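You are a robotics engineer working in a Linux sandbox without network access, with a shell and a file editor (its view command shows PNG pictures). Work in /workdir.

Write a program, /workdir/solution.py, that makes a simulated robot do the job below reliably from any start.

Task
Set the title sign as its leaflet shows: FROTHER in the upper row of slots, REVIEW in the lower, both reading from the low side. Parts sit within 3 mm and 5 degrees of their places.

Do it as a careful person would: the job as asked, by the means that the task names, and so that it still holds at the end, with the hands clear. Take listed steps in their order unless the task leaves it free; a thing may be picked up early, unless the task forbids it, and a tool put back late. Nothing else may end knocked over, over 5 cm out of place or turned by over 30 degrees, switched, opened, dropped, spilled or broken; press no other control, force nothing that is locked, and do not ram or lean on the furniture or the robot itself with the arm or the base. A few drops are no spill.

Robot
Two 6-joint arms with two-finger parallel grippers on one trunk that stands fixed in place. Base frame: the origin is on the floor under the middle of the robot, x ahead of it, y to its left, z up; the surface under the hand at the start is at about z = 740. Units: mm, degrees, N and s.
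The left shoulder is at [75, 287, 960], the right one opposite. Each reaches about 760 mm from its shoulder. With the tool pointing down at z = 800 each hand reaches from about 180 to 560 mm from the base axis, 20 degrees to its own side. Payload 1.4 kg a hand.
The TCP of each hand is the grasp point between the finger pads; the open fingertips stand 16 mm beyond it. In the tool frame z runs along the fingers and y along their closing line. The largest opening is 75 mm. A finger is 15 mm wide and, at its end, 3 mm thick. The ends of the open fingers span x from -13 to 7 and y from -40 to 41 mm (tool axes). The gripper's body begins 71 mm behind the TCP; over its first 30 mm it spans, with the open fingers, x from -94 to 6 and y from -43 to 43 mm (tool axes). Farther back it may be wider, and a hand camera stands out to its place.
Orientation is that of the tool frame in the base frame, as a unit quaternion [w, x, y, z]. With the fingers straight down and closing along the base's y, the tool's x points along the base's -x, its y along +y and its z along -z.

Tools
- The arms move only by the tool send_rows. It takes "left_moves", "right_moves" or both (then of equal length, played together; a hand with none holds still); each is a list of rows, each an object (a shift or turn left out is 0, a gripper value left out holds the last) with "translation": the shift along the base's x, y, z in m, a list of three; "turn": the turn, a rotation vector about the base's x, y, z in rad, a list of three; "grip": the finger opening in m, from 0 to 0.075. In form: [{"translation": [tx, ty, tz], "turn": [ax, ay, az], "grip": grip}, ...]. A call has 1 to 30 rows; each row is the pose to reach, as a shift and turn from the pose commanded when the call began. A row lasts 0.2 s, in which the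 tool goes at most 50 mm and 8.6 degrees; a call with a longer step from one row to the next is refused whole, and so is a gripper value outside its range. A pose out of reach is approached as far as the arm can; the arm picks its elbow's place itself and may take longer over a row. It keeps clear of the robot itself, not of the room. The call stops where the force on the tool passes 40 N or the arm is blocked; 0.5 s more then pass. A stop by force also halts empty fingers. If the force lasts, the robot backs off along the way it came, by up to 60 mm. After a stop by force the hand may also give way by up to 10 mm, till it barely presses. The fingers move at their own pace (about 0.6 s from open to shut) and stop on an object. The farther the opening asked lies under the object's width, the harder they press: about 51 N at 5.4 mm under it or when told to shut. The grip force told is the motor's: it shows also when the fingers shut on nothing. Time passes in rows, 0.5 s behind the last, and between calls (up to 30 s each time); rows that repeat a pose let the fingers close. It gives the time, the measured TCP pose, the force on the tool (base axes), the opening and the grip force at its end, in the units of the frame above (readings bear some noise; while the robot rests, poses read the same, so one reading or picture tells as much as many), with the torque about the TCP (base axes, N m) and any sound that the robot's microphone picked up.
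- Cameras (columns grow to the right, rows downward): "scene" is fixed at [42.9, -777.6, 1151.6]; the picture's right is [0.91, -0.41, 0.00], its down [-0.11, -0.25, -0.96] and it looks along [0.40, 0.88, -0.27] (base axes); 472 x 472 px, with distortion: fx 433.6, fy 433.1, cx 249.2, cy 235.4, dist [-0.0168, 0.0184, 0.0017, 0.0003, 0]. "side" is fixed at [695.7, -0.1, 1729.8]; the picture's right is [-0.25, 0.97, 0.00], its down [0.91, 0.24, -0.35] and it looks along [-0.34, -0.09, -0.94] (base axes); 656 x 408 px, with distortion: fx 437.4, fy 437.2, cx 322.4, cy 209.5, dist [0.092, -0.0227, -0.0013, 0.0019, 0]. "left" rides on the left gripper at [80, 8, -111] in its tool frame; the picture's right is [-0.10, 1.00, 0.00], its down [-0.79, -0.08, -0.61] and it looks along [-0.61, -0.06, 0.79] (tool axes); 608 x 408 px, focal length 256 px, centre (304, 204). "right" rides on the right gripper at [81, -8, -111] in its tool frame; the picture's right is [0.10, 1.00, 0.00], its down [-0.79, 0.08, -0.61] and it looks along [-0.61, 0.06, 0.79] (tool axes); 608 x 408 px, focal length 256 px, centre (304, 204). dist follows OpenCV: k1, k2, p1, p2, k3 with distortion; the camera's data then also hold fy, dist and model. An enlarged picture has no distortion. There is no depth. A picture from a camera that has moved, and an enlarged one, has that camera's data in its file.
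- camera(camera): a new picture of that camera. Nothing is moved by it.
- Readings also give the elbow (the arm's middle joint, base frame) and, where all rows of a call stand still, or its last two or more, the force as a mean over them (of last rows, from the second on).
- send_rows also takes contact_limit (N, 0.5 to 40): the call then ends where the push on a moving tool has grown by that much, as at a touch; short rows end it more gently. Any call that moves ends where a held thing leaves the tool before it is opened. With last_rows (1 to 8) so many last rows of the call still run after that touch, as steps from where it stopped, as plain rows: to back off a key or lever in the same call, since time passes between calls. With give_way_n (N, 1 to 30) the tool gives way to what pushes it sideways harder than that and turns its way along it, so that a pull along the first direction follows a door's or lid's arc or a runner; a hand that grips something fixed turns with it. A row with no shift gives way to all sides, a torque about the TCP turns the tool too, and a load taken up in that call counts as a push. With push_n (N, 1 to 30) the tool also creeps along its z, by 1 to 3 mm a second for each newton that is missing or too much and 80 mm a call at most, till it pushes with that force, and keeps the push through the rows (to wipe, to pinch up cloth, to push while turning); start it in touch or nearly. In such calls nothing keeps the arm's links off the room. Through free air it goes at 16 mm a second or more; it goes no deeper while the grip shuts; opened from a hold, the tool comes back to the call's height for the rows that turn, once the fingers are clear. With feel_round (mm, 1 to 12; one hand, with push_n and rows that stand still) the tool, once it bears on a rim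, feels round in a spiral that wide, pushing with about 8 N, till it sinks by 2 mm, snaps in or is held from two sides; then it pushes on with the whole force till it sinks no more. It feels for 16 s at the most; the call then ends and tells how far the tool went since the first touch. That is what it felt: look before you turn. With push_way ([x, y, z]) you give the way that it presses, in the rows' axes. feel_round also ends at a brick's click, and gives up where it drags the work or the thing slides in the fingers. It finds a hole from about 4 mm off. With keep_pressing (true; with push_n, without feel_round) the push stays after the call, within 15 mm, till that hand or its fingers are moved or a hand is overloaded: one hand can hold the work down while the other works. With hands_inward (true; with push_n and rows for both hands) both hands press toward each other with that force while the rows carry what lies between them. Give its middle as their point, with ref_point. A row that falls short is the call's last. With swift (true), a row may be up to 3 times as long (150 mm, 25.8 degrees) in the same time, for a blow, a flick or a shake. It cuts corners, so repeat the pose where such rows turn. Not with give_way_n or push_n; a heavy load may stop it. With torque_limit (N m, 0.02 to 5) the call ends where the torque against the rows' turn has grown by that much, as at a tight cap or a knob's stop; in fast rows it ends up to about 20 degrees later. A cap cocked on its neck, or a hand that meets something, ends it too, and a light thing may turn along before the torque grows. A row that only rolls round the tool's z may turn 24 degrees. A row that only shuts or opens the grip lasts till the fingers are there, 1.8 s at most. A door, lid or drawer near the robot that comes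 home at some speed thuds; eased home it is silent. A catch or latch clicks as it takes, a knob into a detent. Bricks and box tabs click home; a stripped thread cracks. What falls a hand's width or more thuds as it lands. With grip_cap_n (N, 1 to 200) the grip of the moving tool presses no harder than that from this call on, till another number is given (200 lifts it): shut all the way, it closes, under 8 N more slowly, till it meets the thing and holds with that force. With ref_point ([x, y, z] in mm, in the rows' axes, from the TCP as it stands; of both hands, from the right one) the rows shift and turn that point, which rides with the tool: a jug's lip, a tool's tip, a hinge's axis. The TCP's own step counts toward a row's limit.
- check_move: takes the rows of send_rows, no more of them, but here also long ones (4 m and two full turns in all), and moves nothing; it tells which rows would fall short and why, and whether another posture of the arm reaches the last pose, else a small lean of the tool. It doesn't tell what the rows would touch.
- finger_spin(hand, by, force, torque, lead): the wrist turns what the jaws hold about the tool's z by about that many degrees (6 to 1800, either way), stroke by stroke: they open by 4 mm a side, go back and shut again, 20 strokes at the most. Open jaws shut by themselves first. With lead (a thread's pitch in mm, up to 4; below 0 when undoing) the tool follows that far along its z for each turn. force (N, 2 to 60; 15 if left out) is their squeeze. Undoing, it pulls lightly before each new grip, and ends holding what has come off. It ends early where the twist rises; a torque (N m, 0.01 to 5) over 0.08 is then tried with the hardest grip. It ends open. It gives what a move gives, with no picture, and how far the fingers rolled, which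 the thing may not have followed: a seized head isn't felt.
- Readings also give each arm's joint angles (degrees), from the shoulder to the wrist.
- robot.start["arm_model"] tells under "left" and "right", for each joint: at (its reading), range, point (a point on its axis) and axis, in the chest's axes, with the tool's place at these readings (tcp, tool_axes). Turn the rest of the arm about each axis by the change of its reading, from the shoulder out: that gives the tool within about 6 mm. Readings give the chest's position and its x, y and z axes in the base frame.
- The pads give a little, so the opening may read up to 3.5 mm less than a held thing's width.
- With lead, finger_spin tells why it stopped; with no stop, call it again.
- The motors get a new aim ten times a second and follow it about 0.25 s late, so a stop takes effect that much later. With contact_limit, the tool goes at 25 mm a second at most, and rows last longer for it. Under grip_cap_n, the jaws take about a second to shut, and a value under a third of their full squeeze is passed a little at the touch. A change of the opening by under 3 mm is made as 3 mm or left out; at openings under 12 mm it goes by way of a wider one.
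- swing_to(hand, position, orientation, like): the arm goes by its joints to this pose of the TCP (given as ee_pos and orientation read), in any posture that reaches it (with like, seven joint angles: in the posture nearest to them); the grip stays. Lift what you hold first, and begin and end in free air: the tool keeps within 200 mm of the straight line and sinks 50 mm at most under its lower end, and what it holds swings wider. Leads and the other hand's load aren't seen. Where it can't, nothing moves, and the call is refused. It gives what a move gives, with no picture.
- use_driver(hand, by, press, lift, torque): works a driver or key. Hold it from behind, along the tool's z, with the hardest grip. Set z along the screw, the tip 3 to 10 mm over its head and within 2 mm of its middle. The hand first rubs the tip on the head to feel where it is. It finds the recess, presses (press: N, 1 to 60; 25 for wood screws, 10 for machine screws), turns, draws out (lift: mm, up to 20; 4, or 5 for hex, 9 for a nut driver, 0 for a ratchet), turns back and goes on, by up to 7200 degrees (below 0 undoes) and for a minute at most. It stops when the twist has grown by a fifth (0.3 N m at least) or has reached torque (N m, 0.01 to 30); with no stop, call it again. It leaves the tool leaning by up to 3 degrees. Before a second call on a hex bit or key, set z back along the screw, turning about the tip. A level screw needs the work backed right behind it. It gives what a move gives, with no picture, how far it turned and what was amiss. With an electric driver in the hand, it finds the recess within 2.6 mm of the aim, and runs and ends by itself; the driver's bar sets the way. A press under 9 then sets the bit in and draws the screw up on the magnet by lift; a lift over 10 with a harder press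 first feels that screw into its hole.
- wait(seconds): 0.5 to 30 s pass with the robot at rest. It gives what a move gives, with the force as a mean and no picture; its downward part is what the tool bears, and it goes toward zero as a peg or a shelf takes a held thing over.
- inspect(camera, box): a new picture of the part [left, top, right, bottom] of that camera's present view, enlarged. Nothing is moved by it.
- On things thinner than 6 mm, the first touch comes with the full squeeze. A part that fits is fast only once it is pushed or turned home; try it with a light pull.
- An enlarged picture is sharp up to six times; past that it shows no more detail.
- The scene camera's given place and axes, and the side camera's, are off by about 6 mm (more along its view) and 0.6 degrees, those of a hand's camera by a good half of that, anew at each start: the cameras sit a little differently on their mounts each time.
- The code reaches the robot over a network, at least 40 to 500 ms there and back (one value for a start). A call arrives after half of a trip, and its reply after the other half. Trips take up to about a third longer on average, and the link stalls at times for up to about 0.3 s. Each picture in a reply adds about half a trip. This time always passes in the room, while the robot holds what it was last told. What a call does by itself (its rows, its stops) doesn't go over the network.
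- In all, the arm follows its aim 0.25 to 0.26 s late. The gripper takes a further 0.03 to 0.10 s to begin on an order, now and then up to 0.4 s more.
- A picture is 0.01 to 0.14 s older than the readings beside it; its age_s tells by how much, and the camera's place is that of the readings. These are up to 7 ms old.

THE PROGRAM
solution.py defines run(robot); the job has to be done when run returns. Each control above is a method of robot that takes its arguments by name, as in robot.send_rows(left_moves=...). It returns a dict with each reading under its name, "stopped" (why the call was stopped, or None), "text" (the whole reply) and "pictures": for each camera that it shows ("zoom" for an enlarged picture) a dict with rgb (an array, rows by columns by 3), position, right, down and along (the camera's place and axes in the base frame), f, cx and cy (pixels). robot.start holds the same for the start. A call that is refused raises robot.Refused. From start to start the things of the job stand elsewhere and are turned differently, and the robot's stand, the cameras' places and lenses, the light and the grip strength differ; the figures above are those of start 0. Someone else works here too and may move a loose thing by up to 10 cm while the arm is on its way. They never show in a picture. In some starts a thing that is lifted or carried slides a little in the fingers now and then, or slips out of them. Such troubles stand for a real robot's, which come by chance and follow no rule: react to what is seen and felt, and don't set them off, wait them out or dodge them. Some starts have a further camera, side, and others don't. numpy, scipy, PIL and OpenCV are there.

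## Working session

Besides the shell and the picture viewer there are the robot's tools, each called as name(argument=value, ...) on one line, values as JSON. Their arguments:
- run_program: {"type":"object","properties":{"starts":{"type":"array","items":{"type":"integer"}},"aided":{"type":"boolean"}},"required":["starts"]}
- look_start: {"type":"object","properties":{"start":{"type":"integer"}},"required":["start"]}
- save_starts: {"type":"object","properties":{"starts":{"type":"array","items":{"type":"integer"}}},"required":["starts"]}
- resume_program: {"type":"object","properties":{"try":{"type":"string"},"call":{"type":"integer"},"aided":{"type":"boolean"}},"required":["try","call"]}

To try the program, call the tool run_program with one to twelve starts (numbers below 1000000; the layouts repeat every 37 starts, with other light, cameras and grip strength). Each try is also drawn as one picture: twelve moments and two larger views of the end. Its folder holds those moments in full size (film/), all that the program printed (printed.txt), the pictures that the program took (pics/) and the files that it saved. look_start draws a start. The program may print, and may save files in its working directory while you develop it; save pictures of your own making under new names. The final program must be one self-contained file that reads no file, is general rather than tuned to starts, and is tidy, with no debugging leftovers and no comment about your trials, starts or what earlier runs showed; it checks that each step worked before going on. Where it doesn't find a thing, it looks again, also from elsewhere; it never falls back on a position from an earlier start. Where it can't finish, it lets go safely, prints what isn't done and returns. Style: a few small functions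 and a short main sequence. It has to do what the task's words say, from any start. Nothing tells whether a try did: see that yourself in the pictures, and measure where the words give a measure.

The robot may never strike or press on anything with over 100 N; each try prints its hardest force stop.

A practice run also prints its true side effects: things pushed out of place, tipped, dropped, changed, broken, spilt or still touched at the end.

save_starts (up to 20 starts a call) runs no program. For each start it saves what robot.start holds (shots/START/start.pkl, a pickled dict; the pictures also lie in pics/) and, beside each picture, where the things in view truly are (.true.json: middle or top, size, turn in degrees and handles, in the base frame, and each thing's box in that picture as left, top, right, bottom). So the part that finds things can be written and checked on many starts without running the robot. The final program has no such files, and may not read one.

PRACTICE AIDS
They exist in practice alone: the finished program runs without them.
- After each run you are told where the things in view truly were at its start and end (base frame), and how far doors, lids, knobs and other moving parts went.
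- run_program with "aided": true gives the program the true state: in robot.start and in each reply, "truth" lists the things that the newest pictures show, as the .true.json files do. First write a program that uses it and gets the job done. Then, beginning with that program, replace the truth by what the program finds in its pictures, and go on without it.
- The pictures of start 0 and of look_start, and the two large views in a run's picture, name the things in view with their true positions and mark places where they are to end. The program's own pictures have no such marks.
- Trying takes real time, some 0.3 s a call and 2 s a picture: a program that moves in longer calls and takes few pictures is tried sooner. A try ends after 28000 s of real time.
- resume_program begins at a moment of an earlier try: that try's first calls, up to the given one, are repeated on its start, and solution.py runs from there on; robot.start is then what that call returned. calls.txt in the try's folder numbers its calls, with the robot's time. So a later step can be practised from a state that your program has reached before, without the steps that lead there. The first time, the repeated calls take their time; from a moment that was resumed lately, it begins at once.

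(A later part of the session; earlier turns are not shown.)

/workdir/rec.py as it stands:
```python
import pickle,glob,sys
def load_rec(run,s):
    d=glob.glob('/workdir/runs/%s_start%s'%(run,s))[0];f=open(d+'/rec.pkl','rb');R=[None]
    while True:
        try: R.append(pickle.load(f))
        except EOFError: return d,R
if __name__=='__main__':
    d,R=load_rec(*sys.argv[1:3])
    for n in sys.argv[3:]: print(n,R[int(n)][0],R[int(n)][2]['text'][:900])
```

run_program(starts=[6,7,10,14], aided=true)

```text
start 6: the program ran to its end; ended at 738 s after 318 calls; force stops 0; side effects: none; picture: runs/023_start6/film.png
truly, at the start (base frame, mm): stepped sign base middle [565.0, -26.0, 781.0], turned -88.0 degrees; f letter block middle [536.0, -222.0, 771.0], turned 54.0 degrees; r letter block middle [432.0, 52.0, 771.0], turned -5.0 degrees; o letter block middle [272.0, 53.0, 771.0], turned 76.0 degrees; t letter block middle [430.0, -338.0, 771.0], turned 133.0 degrees; h letter block middle [418.0, 115.0, 771.0], turned 14.0 degrees; e letter block middle [425.0, -48.0, 771.0], turned 3.0 degrees; r letter block middle [352.0, -37.0, 771.0], turned 24.0 degrees; r letter block middle [369.0, 61.0, 771.0], turned 169.0 degrees; e letter block middle [465.0, -187.0, 771.0], turned -160.0 degrees; v letter block middle [409.0, -176.0, 771.0], turned -86.0 degrees; i letter block middle [297.0, -124.0, 771.0], turned 101.0 degrees; e letter block middle [453.0, -5.0, 771.0], turned 15.0 degrees; w letter block middle [269.0, 113.0, 771.0], turned 167.0 degrees; orange t-shirt middle [310.0, 445.0, 749.0], its own corners (two of the hem, then the upper outer ends) [[338.0, 460.0, 748.0], [416.0, 539.0, 755.0], [390.0, 220.0, 741.0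], [411.0, 512.0, 748.0]], the middle of its top edge [434.0, 475.0, 742.0], 46% lying open; l letter block middle [280.0, -230.0, 771.0], turned -71.0 degrees
truly, at the end (base frame, mm): stepped sign base middle [564.0, -26.0, 781.0], turned -88.0 degrees; f letter block middle [584.0, 104.0, 842.0], turned -87.0 degrees; r letter block middle [595.0, -154.0, 842.0], turned -88.0 degrees; o letter block middle [588.0, 18.0, 842.0], turned -88.0 degrees; t letter block middle [589.0, -25.0, 842.0], turned 92.0 degrees; h letter block middle [592.0, -68.0, 842.0], turned -88.0 degrees; e letter block middle [593.0, -111.0, 842.0], turned -88.0 degrees; r letter block middle [533.0, 81.0, 782.0], turned -87.0 degrees; r letter block middle [586.0, 60.0, 842.0], turned -88.0 degrees; e letter block middle [540.0, -91.0, 782.0], turned -89.0 degrees; v letter block middle [536.0, -6.0, 782.0], turned -87.0 degrees; i letter block middle [538.0, -49.0, 782.0], turned 91.0 degrees; e letter block middle [535.0, 37.0, 782.0], turned -88.0 degrees; w letter block middle [542.0, -135.0, 782.0], turned 92.0 degrees; address label middle [505.0, -410.0, 815.0], turned -90.0 degrees; tamper box middle [335.0, -375.0, 760.0], turned 0.0 degrees
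unfilled []

start 7: the program ran to its end; ended at 881 s after 518 calls; force stops 0; side effects: none; picture: runs/023_start7/film.png
truly, at the start (base frame, mm): stepped sign base middle [577.0, -58.0, 781.0], turned -85.0 degrees; f letter block middle [423.0, -300.0, 771.0], turned 87.0 degrees; r letter block middle [485.0, 90.0, 771.0], turned 130.0 degrees; o letter block middle [677.0, -107.0, 771.0], turned -30.0 degrees; t letter block middle [539.0, -313.0, 771.0], turned 115.0 degrees; h letter block middle [381.0, -63.0, 771.0], turned -70.0 degrees; e letter block middle [381.0, 3.0, 771.0], turned 63.0 degrees; r letter block middle [439.0, 23.0, 771.0], turned -84.0 degrees; r letter block middle [379.0, -250.0, 771.0], turned -28.0 degrees; e letter block middle [317.0, -101.0, 771.0], turned -55.0 degrees; v letter block middle [470.0, -209.0, 771.0], turned 162.0 degrees; i letter block middle [621.0, -269.0, 771.0], turned -96.0 degrees; e letter block middle [453.0, -65.0, 771.0], turned -82.0 degrees; w letter block middle [422.0, -155.0, 771.0], turned 89.0 degrees; p letter block middle [330.0, -5.0, 771.0], turned -75.0 degrees; capsule sleeve middle [395.0, -465.0, 760.0], turned 0.0 degrees
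truly, at the end (base frame, mm): stepped sign base middle [576.0, -59.0, 781.0], turned -85.0 degrees; f letter block middle [589.0, 73.0, 842.0], turned -85.0 degrees; r letter block middle [545.0, 45.0, 786.0], turned -85.0 degrees; o letter block middle [596.0, -14.0, 842.0], turned -85.0 degrees; t letter block middle [601.0, -56.0, 842.0], turned 95.0 degrees; h letter block middle [605.0, -99.0, 842.0], turned -85.0 degrees; e letter block middle [381.0, 3.0, 771.0], turned 63.0 degrees; r letter block middle [593.0, 29.0, 842.0], turned -85.0 degrees; r letter block middle [612.0, -185.0, 842.0], turned -84.0 degrees; e letter block middle [317.0, -101.0, 771.0], turned -55.0 degrees; v letter block middle [470.0, -209.0, 771.0], turned 162.0 degrees; i letter block middle [621.0, -269.0, 771.0], turned -96.0 degrees; e letter block middle [609.0, -142.0, 842.0], turned -85.0 degrees; w letter block middle [422.0, -155.0, 771.0], turned 89.0 degrees; tamper box middle [385.0, -375.0, 760.0], turned 0.0 degrees; address label middle [555.0, -410.0, 815.0], turned -90.0 degrees
a move ended early: stopped in row 27 (left hand): the held thing left the tool; the commanded pose is now the measured one
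no way to bring the R to its slot
no way to bring the R to its slot
no way to bring the R to its slot
no way to bring the R to its slot
no way to bring the R to its slot
no way to bring the R to its slot
unfilled [(1, 0), (1, 1), (1, 2), (1, 3), (1, 4), (1, 5)]

start 10: the program ran to its end; ended at 870 s after 375 calls; force stops 0; side effects: none; picture: runs/023_start10/film.png
truly, at the start (base frame, mm): stepped sign base middle [540.0, -30.0, 781.0], turned -90.0 degrees; f letter block middle [397.0, -180.0, 771.0], turned 60.0 degrees; r letter block middle [468.0, 168.0, 771.0], turned 77.0 degrees; o letter block middle [352.0, 4.0, 771.0], turned 19.0 degrees; t letter block middle [517.0, -230.0, 771.0], turned 42.0 degrees; h letter block middle [405.0, 65.0, 771.0], turned 18.0 degrees; e letter block middle [393.0, 113.0, 771.0], turned 159.0 degrees; r letter block middle [632.0, -56.0, 771.0], turned 130.0 degrees; r letter block middle [386.0, -51.0, 771.0], turned 167.0 degrees; e letter block middle [300.0, -96.0, 771.0], turned -154.0 degrees; v letter block middle [334.0, -177.0, 771.0], turned 52.0 degrees; i letter block middle [447.0, -31.0, 771.0], turned 137.0 degrees; e letter block middle [418.0, -127.0, 771.0], turned 19.0 degrees; w letter block middle [283.0, 134.0, 771.0], turned -2.0 degrees; l letter block middle [280.0, -180.0, 771.0], turned -71.0 degrees; p letter block middle [280.0, 45.0, 771.0], turned -75.0 degrees
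truly, at the end (base frame, mm): stepped sign base middle [539.0, -30.0, 781.0], turned -90.0 degrees; f letter block middle [565.0, 98.0, 842.0], turned -90.0 degrees; r letter block middle [513.0, 77.0, 782.0], turned -90.0 degrees; o letter block middle [564.0, 12.0, 842.0], turned 90.0 degrees; t letter block middle [565.0, -30.0, 842.0], turned 90.0 degrees; h letter block middle [565.0, -73.0, 842.0], turned -90.0 degrees; e letter block middle [512.0, -95.0, 782.0], turned -90.0 degrees; r letter block middle [564.0, -160.0, 842.0], turned -90.0 degrees; r letter block middle [564.0, 55.0, 842.0], turned -90.0 degrees; e letter block middle [512.0, 34.0, 782.0], turned -90.0 degrees; v letter block middle [512.0, -9.0, 782.0], turned 89.0 degrees; i letter block middle [513.0, -52.0, 782.0], turned 90.0 degrees; e letter block middle [564.0, -117.0, 842.0], turned -90.0 degrees; w letter block middle [513.0, -138.0, 782.0], turned -89.0 degrees; address label middle [505.0, -360.0, 815.0], turned -90.0 degrees; tamper box middle [335.0, -325.0, 760.0], turned 0.0 degrees
the R has shifted in the hand
unfilled []

start 14: the program ran to its end; ended at 853 s after 517 calls; force stops 0; side effects: none; picture: runs/023_start14/film.png
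truly, at the start (base frame, mm): stepped sign base middle [587.0, -38.0, 781.0], turned -91.0 degrees; f letter block middle [500.0, -25.0, 771.0], turned -55.0 degrees; r letter block middle [689.0, -30.0, 771.0], turned 19.0 degrees; o letter block middle [475.0, 115.0, 771.0], turned -34.0 degrees; t letter block middle [456.0, 39.0, 771.0], turned -73.0 degrees; h letter block middle [497.0, -158.0, 771.0], turned -151.0 degrees; e letter block middle [480.0, 164.0, 771.0], turned -24.0 degrees; r letter block middle [477.0, -109.0, 771.0], turned -37.0 degrees; r letter block middle [559.0, 178.0, 771.0], turned 75.0 degrees; e letter block middle [331.0, -116.0, 771.0], turned -109.0 degrees; v letter block middle [428.0, -212.0, 771.0], turned -148.0 degrees; i letter block middle [387.0, -107.0, 771.0], turned -9.0 degrees; e letter block middle [685.0, 50.0, 771.0], turned 46.0 degrees; w letter block middle [403.0, -26.0, 771.0], turned 110.0 degrees; l letter block middle [330.0, -180.0, 771.0], turned -71.0 degrees; p letter block middle [330.0, 45.0, 771.0], turned -75.0 degrees
truly, at the end (base frame, mm): stepped sign base middle [586.0, -38.0, 781.0], turned -92.0 degrees; f letter block middle [615.0, 91.0, 842.0], turned -92.0 degrees; r letter block middle [714.0, 7.0, 757.0], turned -102.0 degrees; o letter block middle [612.0, 5.0, 842.0], turned -92.0 degrees; t letter block middle [611.0, -38.0, 842.0], turned -92.0 degrees; h letter block middle [610.0, -81.0, 842.0], turned -92.0 degrees; e letter block middle [480.0, 164.0, 771.0], turned -24.0 degrees; r letter block middle [614.0, 48.0, 842.0], turned -92.0 degrees; r letter block middle [529.0, 146.0, 757.0], turned -104.0 degrees; e letter block middle [331.0, -116.0, 771.0], turned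 -109.0 degrees; v letter block middle [428.0, -212.0, 771.0], turned -148.0 degrees; i letter block middle [387.0, -107.0, 771.0], turned -9.0 degrees; e letter block middle [610.0, -125.0, 842.0], turned -91.0 degrees; w letter block middle [403.0, -26.0, 771.0], turned 110.0 degrees; address label middle [555.0, -360.0, 815.0], turned -90.0 degrees; tamper box middle [385.0, -325.0, 760.0], turned 0.0 degrees
a move ended early: stopped in row 5 (left hand): the held thing left the tool; the commanded pose is now the measured one
a move ended early: stopped in row 6 (right hand): the held thing left the tool; the commanded pose is now the measured one
no way to bring the R to its slot
no way to bring the R to its slot
no way to bring the R to its slot
no way to bring the R to its slot
no way to bring the R to its slot
unfilled [(0, 6), (1, 0), (1, 1), (1, 2), (1, 3), (1, 4), (1, 5)]
```

```bash
cd /workdir; grep -n -B14 -A6 "TROUBLE a move" runs/023_start7/log.txt | cut -c1-220; echo ------; grep -n -B14 -A4 "TROUBLE a move" runs/023_start14/log.txt | cut -c1-220
```

```text
123-177 in hand R s0.51 n176 [ 0.2 -0.   0.3  2.  -0.6  0.6] #47
124-179 locate base H E s0.66 n412 [0.3 0.2 1.9 0.3 0.  0.4] #48
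125-179 in hand R s0.56 n167 [-0.6  2.2 -1.3 -3.3  0.5 -0.9] #49
126-179 offset [-0.3  0.  25.8 -4.3  0.4 -1.2] True
127-182 locate base H E s0.56 n302 [-1.3  0.1 -0.4  0.2  0.  -0.5] #50
128-182 in hand R s0.53 n145 [ 0.1 -0.9  0.3 -0.2 -0.1 -0. ] #51
129-182 offset [ 0.1  0.7  0.5 -0.   0.6  0.6] True
130-182 RES R [np.float64(6.0), np.float64(-12.0)] [0. 0.] [0.1 0.7 0.5] 
131-184 ===== R 1 left 32.0 tilt 17.8  start 0.0 [479.4 106.6 739.9] -> [535.1  62.4 750. ]
132-188 locate R s0.68 n165 [ 2.8  3.9 -0.4  1.  -0.2 -0.9] #52
133-189 high 1.1
134-189 at grasp [-0.1  0.4  1.1  0.1 -0.  -0. ]
135-190 opening 31.0 32.0
136-192 in hand R s0.56 n164 [-0.1  1.4  0.2 -0.4  0.1 -0.1] #53
137:193 TROUBLE a move ended early: stopped in row 27 (left hand): the held thing left the tool; the commanded pose is now the measured one
138-248 slot (0, 0) s0.65 n1872 752.6 [-0.4  0.   1.4  0.2 -0.   0. ]
139-248 slot (0, 1) s0.63 n2078 790.6 [ 0.4 -0.2  1.2  0.   0.   0.1]
140-248 slot (0, 2) s0.65 n2059 835.3 [ 0.2 -0.4  1.1  0.1  0.1  0.1]
141-248 slot (0, 3) s0.64 n1849 729.1 [ 0.2  0.1  1.4  0.1  0.  -0.3]
142-248 slot (0, 4) s0.60 n2218 769.3 [0.4 0.4 1.3 0.  0.1 0.1]
143-248 slot (0, 5) s0.55 n2153 656.3 [ 0.6  0.2  1.4 -0.   0.3 -0.1]
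------
8-56 slot (1, 0) s0.17 n2040 -172.7 [ 0.4 -2.6 -4.4 -3.9  1.  -0.1]
9-56 slot (1, 1) s0.15 n2396 -230.6 [ 0.2 -0.7  0.7 -1.2  0.5  0.2]
10-56 slot (1, 2) s0.13 n2014 -239.5 [-0.  -0.9 -5.2 -2.  -0.1  0.2]
11-56 slot (1, 3) s0.20 n1735 -85.8 [-0.3 -2.  -4.6 -2.5  0.6  0.3]
12-56 slot (1, 4) s0.19 n2400 -156.5 [-0.2 -2.2 -5.1 -3.6 -0.3  0. ]
13-56 slot (1, 5) s0.13 n2820 -344.7 [-0.7 -1.6 -4.  -0.6  0.  -0.1]
14-56 named V:776/+426 L:527/+188 H:1208/+438 E:906/+43 R:1049/+98 I:1105/+427 R:490/+52 W:1341/+918 F:1286/+141 T:1080/+423 P:696/+54 E:479/+35 O:809/+506 E:588/+35 R:771/+27
15-56 SURVEY base [585.6 -54.1] -91.4 seated  loose V(427,-229,31) L(329,-197,-71) H(496,-175,29) E(330,-133,-109) R(476,-126,-37) I(386,-124,172) R(688,-46,20) W(401,-43,111) F(498,-42,-55) T(455,23,107) P(328,28,-74) E
16-56 blocker R
17-56 ===== R 1 left 32.0 tilt 15.1  start 0.0 [557.4 162.1 739.9] -> [390.  25. 740.]
18-58 locate R s0.68 n160 [-0.2  0.6  0.9 -0.7 -0.3  0.1] #1
19-59 high 0.4
20-59 at grasp [-0.7  1.3  0.3  0.1  0.  -0. ]
21-60 opening 31.1 32.0
22:61 TROUBLE a move ended early: stopped in row 5 (left hand): the held thing left the tool; the commanded pose is now the measured one
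23-116 slot (0, 0) s0.19 n1694 -108.9 [ 0.1 -1.1 -3.8 -2.5 -0.7 -0.3]
24-116 slot (0, 1) s0.19 n1856 -120.4 [ 0.3 -1.5 -3.8 -0.8  0.9  0.7]
25-116 slot (0, 2) s0.21 n1811 -76.4 [-0.  -0.7 -4.3 -0.4  0.1 -0.4]
26-116 slot (0, 3) s0.22 n1699 -50.6 [-0.1 -0.8 -4.4 -1.5  0.2 -0. ]
--
37-116 SURVEY base [585.6 -54.1] -91.4 seated  loose V(427,-229,32) L(329,-198,-71) H(496,-176,29) E(330,-134,-109) R(476,-126,-37) I(386,-124,-8) R(688,-46,20) W(401,-43,111) F(498,-42,-55) T(455,23,107) P(328,28,-74) E
38-116 ===== E 1 left 32.0 tilt 48.1 high start 0.0 [683.6  33.4 740.1] -> [390.  75. 740.]
39-118 locate E s0.67 n118 [-1.3 -1.4  2.1 -0.2 -0.2  0.1] #2
40-119 high 2.2
41-119 at grasp [ 0.8 -0.5  2.2 -0.3  0.   0. ]
42-120 opening 30.8 32.0
43-122 in hand E s0.73 n183 [ 0.3  0.4 -0.6 -0.2  0.7  0.2] #3
44-124 in hand E s0.70 n183 [ 0.   0.1  0.1 -0.2  0.  -0.1] #4
45-125 down [ 4.2 -1.1 -0.4 -0.4 -0.9  0. ]
46-127 ===== R 1 right 12 tilt 54.0 high start 1.0 [688.1 -46.2 739.9] -> [340. 125. 740.]
47-130 locate base R s0.37 n94 [-3.  -1.6 -0.2  0.1 -0.1 -1. ] #5
48-131 high 2.5
49-131 at grasp [ 1.8 -0.5  2.6  0.1 -0.3 -0.1]
50-132 opening 11.4 12
51:133 TROUBLE a move ended early: stopped in row 6 (right hand): the held thing left the tool; the commanded pose is now the measured one
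52-188 slot (0, 0) s0.20 n1657 -82.2 [ 0.1 -0.9 -4.1 -2.3 -0.5  0.2]
53-188 slot (0, 1) s0.18 n1835 -120.7 [ 0.1 -1.7 -3.9 -1.3  1.2  1. ]
54-188 slot (0, 2) s0.19 n1824 -109.8 [-0.3 -1.  -4.4 -1.2  0.2 -0.1]
55-188 slot (0, 3) s0.23 n1689 -40.4 [-0.2 -0.8 -4.4 -1.2  0.3  0.2]
```

```bash
cd /workdir; grep -h -E "=====|RES|TROUBLE|SURVEY|named|blocker" runs/023_start7/log.txt runs/023_start14/log.txt runs/023_start10/log.txt| cut -c1-200
```

```text
56 named T:549/+141 F:501/+60 I:407/+158 R:590/+60 L:443/+110 V:767/+415 W:1195/+848 O:356/+248 E:784/+67 E:1213/+42 H:1233/+353 E:1294/+136 P:901/+22 R:1141/+99 R:979/+138
56 SURVEY base [570.5 -42.7] -85.5 seated  loose T(531,-298,115) F(415,-284,87) I(614,-254,84) R(372,-234,-28) L(322,-213,-71) V(463,-193,162) W(415,-138,89) O(670,-93,150) E(310,-84,-55) E(447,-49,-8
56 ===== O 1 right 12 tilt 42.0 high start 2.9 [670.5 -92.7 740. ] -> [390. 100. 740.]
67 ===== F 2 right 12 tilt 18.0  start 0.0 [ 415.  -283.9  739.8] -> [ 440. -275.  740.]
80 ===== F 1 right 32.0 tilt 54.0  start 0.0 [ 442.5 -274.5  740. ] -> [585.3  87.9 810. ]
91 RES F [np.float64(6.0), np.float64(-12.0)] [0. 0.] [-0.6  0.4  1.1] 
93 ===== R 1 left 32.0 tilt 36.2  start 0.0 [432.9  39.5 739.7] -> [588.7  45.  810. ]
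105 RES R [np.float64(6.0), np.float64(-12.0)] [0. 0.] [ 0.6  2.2 -0.1] 
107 ===== O 2 left 32.0 tilt 21.0  start 0.0 [395.1 102.5 740. ] -> [390. 100. 740.]
118 ===== O 1 right 32.0 tilt 42.0  start 0.0 [392.6  98.2 740. ] -> [592.1   2.2 810. ]
130 RES O [np.float64(-6.0), np.float64(12.0)] [0. 0.] [ 0.1 -0.4  0.8] 
132 ===== T 1 right 32.0 tilt 39.1 high start 0.0 [ 531.5 -297.9  740. ] -> [595.5 -40.7 810. ]
143 RES T [np.float64(-6.0), np.float64(12.0)] [0. 0.] [-0.2 -1.   1. ] 
145 ===== H 1 right 32.0 tilt 33.1  start 0.0 [374.  -46.4 739.8] -> [598.9 -83.6 810. ]
156 RES H [np.float64(-6.0), np.float64(12.0)] [0. 0.] [-0.1 -1.4  0.6] 
158 ===== E 1 right 32.0 tilt 33.1  start 0.0 [446.7 -48.9 740. ] -> [ 602.2 -126.4  810. ]
169 RES E [np.float64(6.0), np.float64(-12.0)] [0. 0.] [0.2 0.3 0.8] 
171 ===== R 1 right 32.0 tilt 30.0  start 0.0 [ 371.6 -233.6  739.8] -> [ 605.6 -169.3  810. ]
182 RES R [np.float64(6.0), np.float64(-12.0)] [0. 0.] [0.1 0.7 0.5] 
184 ===== R 1 left 32.0 tilt 17.8  start 0.0 [479.4 106.6 739.9] -> [535.1  62.4 750. ]
193 TROUBLE a move ended early: stopped in row 27 (left hand): the held thing left the tool; the commanded pose is now the measured one
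248 named I:515/+180 L:464/+118 V:769/+417 W:1306/+847 E:790/+69 P:859/+32 E:1212/+132 F:752/+75 R:792/+149 O:836/+539 T:729/+374 H:771/+339 E:654/+99 R:460/+78
248 SURVEY base [569.1 -42.6] -85.1 seated FROTHER loose I(614,-254,84) L(322,-213,-71) V(463,-193,162) W(416,-139,89) E(310,-84,-55) P(324,13,-75) E(375,20,63)
248 TROUBLE no way to bring the R to its slot
302 named I:531/+190 L:475/+125 V:813/+429 W:1379/+915 E:852/+70 P:867/+32 E:1265/+129 F:757/+79 R:798/+147 O:841/+548 T:732/+385 H:811/+357 E:719/+109 R:551/+91
302 SURVEY base [569.2 -42.6] -85.1 seated FROTHER loose I(614,-254,84) L(322,-213,-71) V(463,-193,162) W(415,-138,89) E(310,-84,-55) P(324,12,-75) E(375,20,63)
302 TROUBLE no way to bring the R to its slot
356 named I:516/+186 L:472/+124 V:791/+435 W:1347/+883 E:833/+70 P:860/+34 E:1280/+135 F:765/+72 R:785/+145 O:833/+538 T:734/+378 H:789/+358 E:702/+109 R:549/+92
356 SURVEY base [569.1 -42.6] -85.1 seated FROTHER loose I(614,-254,84) L(322,-213,-71) V(463,-193,162) W(416,-139,89) E(310,-84,-55) P(324,12,-75) E(375,20,63)
356 TROUBLE no way to bring the R to its slot
410 named I:533/+192 L:459/+119 V:792/+418 W:1369/+892 E:831/+73 P:866/+33 E:1261/+134 F:744/+79 R:795/+148 O:839/+549 T:724/+371 H:815/+366 E:729/+102 R:543/+86
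410 SURVEY base [569.1 -42.6] -85.1 seated FROTHER loose I(614,-253,84) L(322,-214,-71) V(463,-193,162) W(415,-139,89) E(310,-85,-55) P(324,12,-75) E(375,20,63)
410 TROUBLE no way to bring the R to its slot
464 named I:509/+187 L:473/+120 V:781/+423 W:1367/+898 E:838/+75 P:869/+34 E:1243/+127 F:750/+74 R:799/+144 O:832/+545 T:716/+371 H:772/+343 E:669/+104 R:527/+95
464 SURVEY base [569.2 -42.6] -85.1 seated FROTHER loose I(614,-254,84) L(322,-214,-71) V(463,-194,162) W(415,-139,89) E(310,-85,-55) P(324,12,-75) E(375,20,63)
464 TROUBLE no way to bring the R to its slot
518 named I:522/+191 L:470/+120 V:792/+413 W:1393/+921 E:846/+73 P:867/+33 E:1235/+130 F:758/+75 R:812/+152 O:849/+555 T:743/+390 H:828/+364 E:694/+98 R:550/+93
518 SURVEY base [569.1 -42.5] -85.1 seated FROTHER loose I(614,-253,84) L(323,-214,-71) V(463,-193,-18) W(415,-139,89) E(310,-85,-55) P(324,12,-75) E(375,20,63)
518 TROUBLE no way to bring the R to its slot
56 named V:776/+426 L:527/+188 H:1208/+438 E:906/+43 R:1049/+98 I:1105/+427 R:490/+52 W:1341/+918 F:1286/+141 T:1080/+423 P:696/+54 E:479/+35 O:809/+506 E:588/+35 R:771/+27
56 SURVEY base [585.6 -54.1] -91.4 seated  loose V(427,-229,31) L(329,-197,-71) H(496,-175,29) E(330,-133,-109) R(476,-126,-37) I(386,-124,172) R(688,-46,20) W(401,-43,111) F(498,-42,-55) T(455,23,107
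56 blocker R
56 ===== R 1 left 32.0 tilt 15.1  start 0.0 [557.4 162.1 739.9] -> [390.  25. 740.]
61 TROUBLE a move ended early: stopped in row 5 (left hand): the held thing left the tool; the commanded pose is now the measured one
116 named V:801/+446 L:499/+185 H:1115/+398 E:873/+46 R:1033/+92 I:1006/+406 R:469/+50 W:1321/+956 F:1239/+126 T:1158/+445 P:702/+57 E:435/+23 O:768/+476 E:603/+31
116 SURVEY base [585.6 -54.1] -91.4 seated  loose V(427,-229,32) L(329,-198,-71) H(496,-176,29) E(330,-134,-109) R(476,-126,-37) I(386,-124,-8) R(688,-46,20) W(401,-43,111) F(498,-42,-55) T(455,23,107
116 ===== E 1 left 32.0 tilt 48.1 high start 0.0 [683.6  33.4 740.1] -> [390.  75. 740.]
127 ===== R 1 right 12 tilt 54.0 high start 1.0 [688.1 -46.2 739.9] -> [340. 125. 740.]
133 TROUBLE a move ended early: stopped in row 6 (right hand): the held thing left the tool; the commanded pose is now the measured one
188 named V:803/+441 L:489/+185 H:1095/+391 E:875/+42 R:1044/+89 I:1016/+404 W:1324/+956 F:1215/+128 T:1154/+445 P:720/+60 E:949/+96 O:763/+479 E:599/+43
188 SURVEY base [585.6 -54.2] -91.4 seated  loose V(427,-229,31) L(329,-197,-70) H(496,-175,29) E(330,-134,-109) R(476,-126,-37) I(386,-124,172) W(401,-43,111) F(498,-42,-55) T(455,23,107) P(328,28,-7
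188 ===== F 1 left 32.0 tilt 42.1  start 0.0 [498.2 -42.1 740. ] -> [613.7  74.2 810. ]
199 RES F [np.float64(6.0), np.float64(-12.0)] [0. 0.] [0.2 0.3 1.2] 
201 ===== R 2 right 32.0 tilt 21.1  start 0.0 [ 476.3 -125.9  739.8] -> [ 465. -100.  740.]
213 ===== R 1 left 32.0 tilt 42.0  start 0.0 [468.4 -97.9 740. ] -> [612.6  31.2 810. ]
225 RES R [np.float64(6.0), np.float64(-12.0)] [0. 0.] [0.4 0.7 0.8] 
227 ===== O 1 left 32.0 tilt 42.2 high start 0.0 [473.3  98.1 739.9] -> [611.6 -11.8 810. ]
238 RES O [np.float64(-6.0), np.float64(12.0)] [0. 0.] [-5.7 -2.3 11.3] MISS
243 RES O [np.float64(-6.0), np.float64(12.0)] [1.3 1.3] [-5.7  0.8 11.4] MISS
248 RES O [np.float64(-6.0), np.float64(12.0)] [2.6 1.3] [-4.9  0.4 11.2] MISS
253 RES O [np.float64(-6.0), np.float64(12.0)] [3.9 1.3] [-2.8 -0.3 10.7] MISS
258 RES O [np.float64(-6.0), np.float64(12.0)] [4.  1.3] [-0.1 -1.2  6.9] 
260 ===== T 1 right 32.0 tilt 48.1  start 0.0 [454.9  22.7 740. ] -> [610.6 -54.8 810. ]
272 RES T [np.float64(-6.0), np.float64(12.0)] [0. 0.] [-0.2 -0.6  0.7] 
274 ===== H 1 right 32.0 tilt 39.0  start 0.0 [ 495.7 -175.4  740.1] -> [609.6 -97.7 810. ]
285 RES H [np.float64(-6.0), np.float64(12.0)] [0. 0.] [ 0.1 -1.7  0.3] 
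287 ===== E 1 right 32.0 tilt 39.1  start 0.0 [397.1  75.2 739.9] -> [ 608.6 -140.7  810. ]
298 RES E [np.float64(6.0), np.float64(-12.0)] [0. 0.] [0.4 0.3 0.8] 
300 TROUBLE no way to bring the R to its slot
355 named V:818/+445 L:501/+187 E:872/+44 I:1016/+411 W:1309/+945 P:711/+58 E:756/+74 F:640/+75 R:729/+146 O:797/+534 T:756/+362 H:851/+378 E:887/+147
355 SURVEY base [585.3 -54.1] -91.4 seated FROTHE loose V(427,-229,32) L(329,-197,-71) E(330,-134,-109) I(386,-124,-8) W(401,-43,111) P(328,28,-74) E(479,148,-24)
355 TROUBLE no way to bring the R to its slot
409 named V:830/+450 L:500/+185 E:860/+49 I:1006/+378 W:1308/+944 P:698/+52 E:766/+72 F:642/+82 R:735/+141 O:781/+523 T:753/+364 H:831/+367 E:854/+148
409 SURVEY base [585.3 -54.1] -91.4 seated FROTHE loose V(427,-229,32) L(329,-197,-71) E(330,-134,-109) I(386,-124,172) W(401,-43,111) P(328,28,-74) E(478,148,-24)
409 TROUBLE no way to bring the R to its slot
463 named V:845/+457 L:510/+191 E:881/+45 I:1055/+425 W:1325/+924 P:704/+60 E:766/+71 F:622/+76 R:710/+138 O:783/+521 T:725/+348 H:833/+372 E:871/+137
463 SURVEY base [585.3 -54.1] -91.4 seated FROTHE loose V(427,-229,32) L(329,-197,-70) E(330,-134,-109) I(386,-124,172) W(401,-43,111) P(328,28,-74) E(478,148,-24)
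463 TROUBLE no way to bring the R to its slot
517 named V:833/+451 L:484/+187 E:859/+39 I:1031/+395 W:1286/+922 P:701/+59 E:759/+75 F:633/+84 R:715/+147 O:796/+541 T:739/+362 H:840/+382 E:892/+150
517 SURVEY base [585.3 -54.1] -91.4 seated FROTHE loose V(427,-229,32) L(329,-197,-71) E(330,-133,-109) I(386,-124,-8) W(401,-43,111) P(328,28,-74) E(478,148,-24)
517 TROUBLE no way to bring the R to its slot
56 named T:946/+444 F:1106/+96 V:793/+395 L:516/+207 E:1157/+108 E:897/+86 R:356/+28 R:1024/+145 I:990/+376 O:858/+472 P:686/+68 H:1104/+405 E:766/+90 W:552/+448 R:709/+53
56 SURVEY base [529.7 -37.4] -90.1 seated  loose T(507,-237,41) F(386,-187,60) V(323,-184,52) L(269,-187,-71) E(407,-134,19) E(289,-103,-154) R(622,-64,130) R(375,-58,168) I(437,-38,137) O(342,-3,19) 
56 ===== R 1 right 32.0 tilt 36.1 high start 2.0 [622.4 -63.9 739.9] -> [ 415. -275.  740.]
68 ===== F 2 right 32.0 tilt 17.9  start 0.0 [ 386.3 -187.1  739.9] -> [ 415. -200.  740.]
80 ===== F 1 left 32.0 tilt 39.0  start 0.0 [ 418.  -198.4  740. ] -> [555.   91.6 810. ]
93 RES F [np.float64(6.0), np.float64(-12.0)] [0. 0.] [0.2 0.3 1.1] 
95 ===== R 1 left 32.0 tilt 30.0  start 0.0 [375.4 -58.3 739.7] -> [554.9  48.6 810. ]
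106 RES R [np.float64(6.0), np.float64(-12.0)] [0. 0.] [ 0.2  0.4 -0.1] 
108 ===== O 1 left 32.0 tilt 36.0  start 0.0 [342.   -2.9 739.7] -> [554.8   5.6 810. ]
119 RES O [np.float64(-6.0), np.float64(12.0)] [0. 0.] [-0.2 -0.4  0.7] 
121 ===== T 1 right 32.0 tilt 36.1  start 0.0 [ 506.9 -237.4  740.1] -> [554.7 -37.4 810. ]
133 RES T [np.float64(-6.0), np.float64(12.0)] [0. 0.] [ 0.2 -0.7  1. ] 
135 ===== H 1 right 32.0 tilt 30.0  start 0.0 [395.1  58.5 740.1] -> [554.7 -80.4 810. ]
146 RES H [np.float64(6.0), np.float64(-12.0)] [0. 0.] [0.  1.2 0.5] 
148 ===== E 1 right 32.0 tilt 24.0  start 0.0 [ 407.4 -134.4  740. ] -> [ 554.6 -123.4  810. ]
159 RES E [np.float64(6.0), np.float64(-12.0)] [0. 0.] [ 0.3 -0.1  0.7] 
161 ===== R 1 right 12 tilt 18.0  start 0.0 [ 419.2 -273.6  740. ] -> [ 554.5 -166.4  810. ]
172 RES R [np.float64(6.0), np.float64(-12.0)] [0. 0.] [-0.7 -0.5  4.3] 
174 ===== R 1 left 12 tilt 45.1  start 0.0 [457.7 161.2 740. ] -> [502.9  70.2 750. ]
181 TROUBLE the R has shifted in the hand
240 named V:723/+360 L:526/+202 E:808/+79 I:1007/+392 R:1062/+95 P:662/+70 E:848/+95 W:478/+390 F:561/+83 R:547/+105 O:632/+422 T:568/+298 H:695/+316 E:758/+95 R:601/+101
240 SURVEY base [529.4 -37.3] -90.2 seated FROTHER loose V(323,-184,51) L(269,-188,-71) E(289,-104,-154) I(437,-38,137) R(396,20,0) P(270,38,-75) E(383,107,159) W(272,128,-3)
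240 ===== R 1 right 32.0 tilt 39.0  start 0.0 [395.8  20.3 739.8] -> [502.8  70.2 750. ]
251 RES R [np.float64(6.0), np.float64(-12.0)] [0. 0.] [-0.6 -0.2  1.4] 
253 ===== E 1 left 32.0 tilt 21.0  start 0.0 [ 289.  -103.7  739.8] -> [502.6  27.2 750. ]
265 RES E [np.float64(6.0), np.float64(-12.0)] [0. 0.] [-1.   1.5 -0.1] 
267 ===== V 1 left 32.0 tilt 27.0  start 0.0 [ 323.2 -184.4  739.8] -> [502.5 -15.8 750. ]
278 RES V [np.float64(-6.0), np.float64(12.0)] [0. 0.] [-0.2 -7.5 -9.7] 
280 ===== I 1 right 20.0 tilt 21.1  start 0.0 [437.3 -38.1 740.1] -> [502.4 -58.8 750. ]
292 RES I [np.float64(-6.0), np.float64(12.0)] [0. 0.] [ 0.8 -1.4  0.1] 
294 ===== E 1 left 32.0 tilt 41.8  start 0.0 [383.2 106.9 740.1] -> [ 502.2 -101.8  750. ]
308 RES E [np.float64(6.0), np.float64(-12.0)] [0. 0.] [ 0.5 -0.2  0.7] 
310 ===== W 1 right 35.0 tilt 21.1  start 0.0 [272.3 127.5 739.7] -> [ 502.1 -144.8  750. ]
322 RES W [np.float64(6.0), np.float64(-12.0)] [0. 0.] [-0.4  0.7  0.6] 
375 named L:561/+207 P:654/+71 F:548/+83 R:536/+104 O:605/+388 T:545/+270 H:624/+284 E:712/+101 R:581/+101 R:787/+104 E:887/+114 V:811/+460 I:612/+308 E:842/+103 W:1075/+865
375 SURVEY base [529.4 -37.4] -90.1 seated FROTHERREVIEW loose L(269,-188,-71) P(269,39,-75)
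```

```bash
cd /workdir; cat > t41.py <<'E'
from rec import *
import numpy as np,os
np.set_printoptions(precision=1,suppress=True,linewidth=200)
for d in sorted(glob.glob('runs/0*_start*')):
    if not os.path.exists(d+'/rec.pkl'): continue
    run,s=d[5:].split('_start');_,R=load_rec(run,s)
    lifts=0;tg={}
    for n,r in enumerate(R):
        if r is None: continue
        m,k,o=r
        if m!='send_rows': continue
        for a in('left','right'):
            rows=k.get(a+'_moves')
            if rows and rows[0].get('grip')==0 and o[a+'_gripper_width']>5: lifts+=1;tg[a]=o['t'];p0=o[a+'_ee_pos'];w=o[a+'_gripper_width'];f=o[a+'_grip_force']
            if rows and o['stopped'] and 'left the tool' in o['stopped']:
                print(d,n,a,'lift',lifts,'dt %.1f'%(o['t']-tg.get(a,0)),np.array(p0),np.array(o[a+'_ee_pos']),w,f,'->',o[a+'_gripper_width'],o['stopped'][:20],len(rows))
                print('   ',[l for l in o['text'].split('\n') if 'ound' in l or 'thud' in l][:2])
    print(d,'lifts',lifts)
E
python t41.py; python rec.py 023 14 61 133
```

```text
runs/020_start0 lifts 17
runs/020_start16 lifts 15
runs/020_start22 149 right lift 8 dt 2.0 [411.5  48.4 804.6] [412.3  45.8 978.7] 31.3 51.3 -> 0.0 stopped in row 6 (ri 22
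    []
runs/020_start22 lifts 18
runs/020_start6 lifts 3
runs/021_start0 151 left lift 1 dt 221.8 [463.6  43.2 810.2] [523.8  41.3 945.4] 31.2 51.0 -> 0.0 stopped in row 7 (le 17
    ['heard: thud']
runs/021_start0 lifts 1
runs/021_start16 167 left lift 1 dt 281.0 [369.2  44.8 790.4] [510.9  -9.5 830.4] 31.2 52.7 -> 0.0 stopped in row 17 (l 18
    []
runs/021_start16 lifts 1
runs/022_start6 lifts 0
runs/023_start10 lifts 16
runs/023_start14 61 left lift 1 dt 1.5 [554.4 179.1 795.7] [552.9 179.  960.1] 31.1 60.3 -> 0.0 stopped in row 5 (le 6
    []
runs/023_start14 133 right lift 3 dt 1.5 [686.5 -28.  794.8] [691.4 -26.8 952.6] 11.4 59.7 -> 0.0 stopped in row 6 (ri 6
    []
runs/023_start14 lifts 10
runs/023_start6 lifts 16
runs/023_start7 193 left lift 11 dt 8.3 [485.1  91.5 796.5] [539.9  33.4 851.6] 31.0 52.5 -> 0.0 stopped in row 27 (l 30
    ['heard: thud']
runs/023_start7 lifts 11
61 send_rows t: 93.3
left_ee_pos: [552.9, 179.0, 960.1]
left_orientation: [0.175, 0.126, 0.976, -0.026]
left_wrist_force: [3.3, -0.5, 0.3]
left_torque: [0.02, 0.02, -0.05]
left_gripper_width: 0.0
left_grip_force: 46.3
left_joint angles: [13.6, 50.4, 0.0, 36.7, 72.5, 89.2, -0.9]
left_elbow: [277.0, 247.1, 1128.1]
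right_ee_pos: [382.2, -359.3, 1089.1]
right_orientation: [0.338, 0.08, 0.937, -0.03]
right_wrist_force: [0.9, 0.5, 0.3]
right_torque: [0.02, -0.02, -0.03]
right_gripper_width: 0.0
right_grip_force: 39.9
right_joint angles: [-10.5, -10.9, 0.0, 95.5, 55.8, 89.6, -0.7]
right_elbow: [30.0, -294.0, 1219.0]
left joints allow a turn about the tool's z of: [120.0, -120.0]
chest position: [0.1, 0.1, 959.8]
chest axes: [[1.0, 0.0, 0.0], [0.0, 1.0, 0.0], [0.0, 0.0, 1.0]]
stopped in row 5 (left hand): the held thing left the tool; the commanded pose is now the measured one
133 send_rows t: 214.7
left_ee_pos: [381.5, 358.8, 1088.0]
left_orientation: [0.338, -0.078, 0.937, 0.027]
left_wrist_force: [0.7, 0.6, -0.6]
left_torque: [-0.03, -0.01, 0.01]
left_gripper_width: 46.8
left_grip_force: 0.1
left_joint angles: [-10.7, -11.2, 0.0, 95.9, 55.6, 89.1, -0.9]
left_elbow: [29.0, 293.9, 1219.1]
right_ee_pos: [691.4, -26.8, 952.6]
right_orientation: [0.507, -0.007, 0.861, 0.047]
right_wrist_force: [-1.7, -0.7, -1.5]
right_torque: [0.04, -0.04, 0.04]
right_gripper_width: 0.0
right_grip_force: 45.6
right_joint angles: [26.9, 62.9, 0.0, 34.4, 23.3, 108.5, 15.4]
right_elbow: [287.0, -185.1, 1079.8]
right joints allow a turn about the tool's z of: [100.0, -130.0]
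chest position: [0.2, 0.1, 959.8]
chest axes: [[1.0, 0.0, -0.0001], [0.0, 1.0, 0.0], [0.0001, 0.0, 1.0]]
stopped in row 6 (right hand): the held thing left the tool; the commanded pose is now the measured one
```

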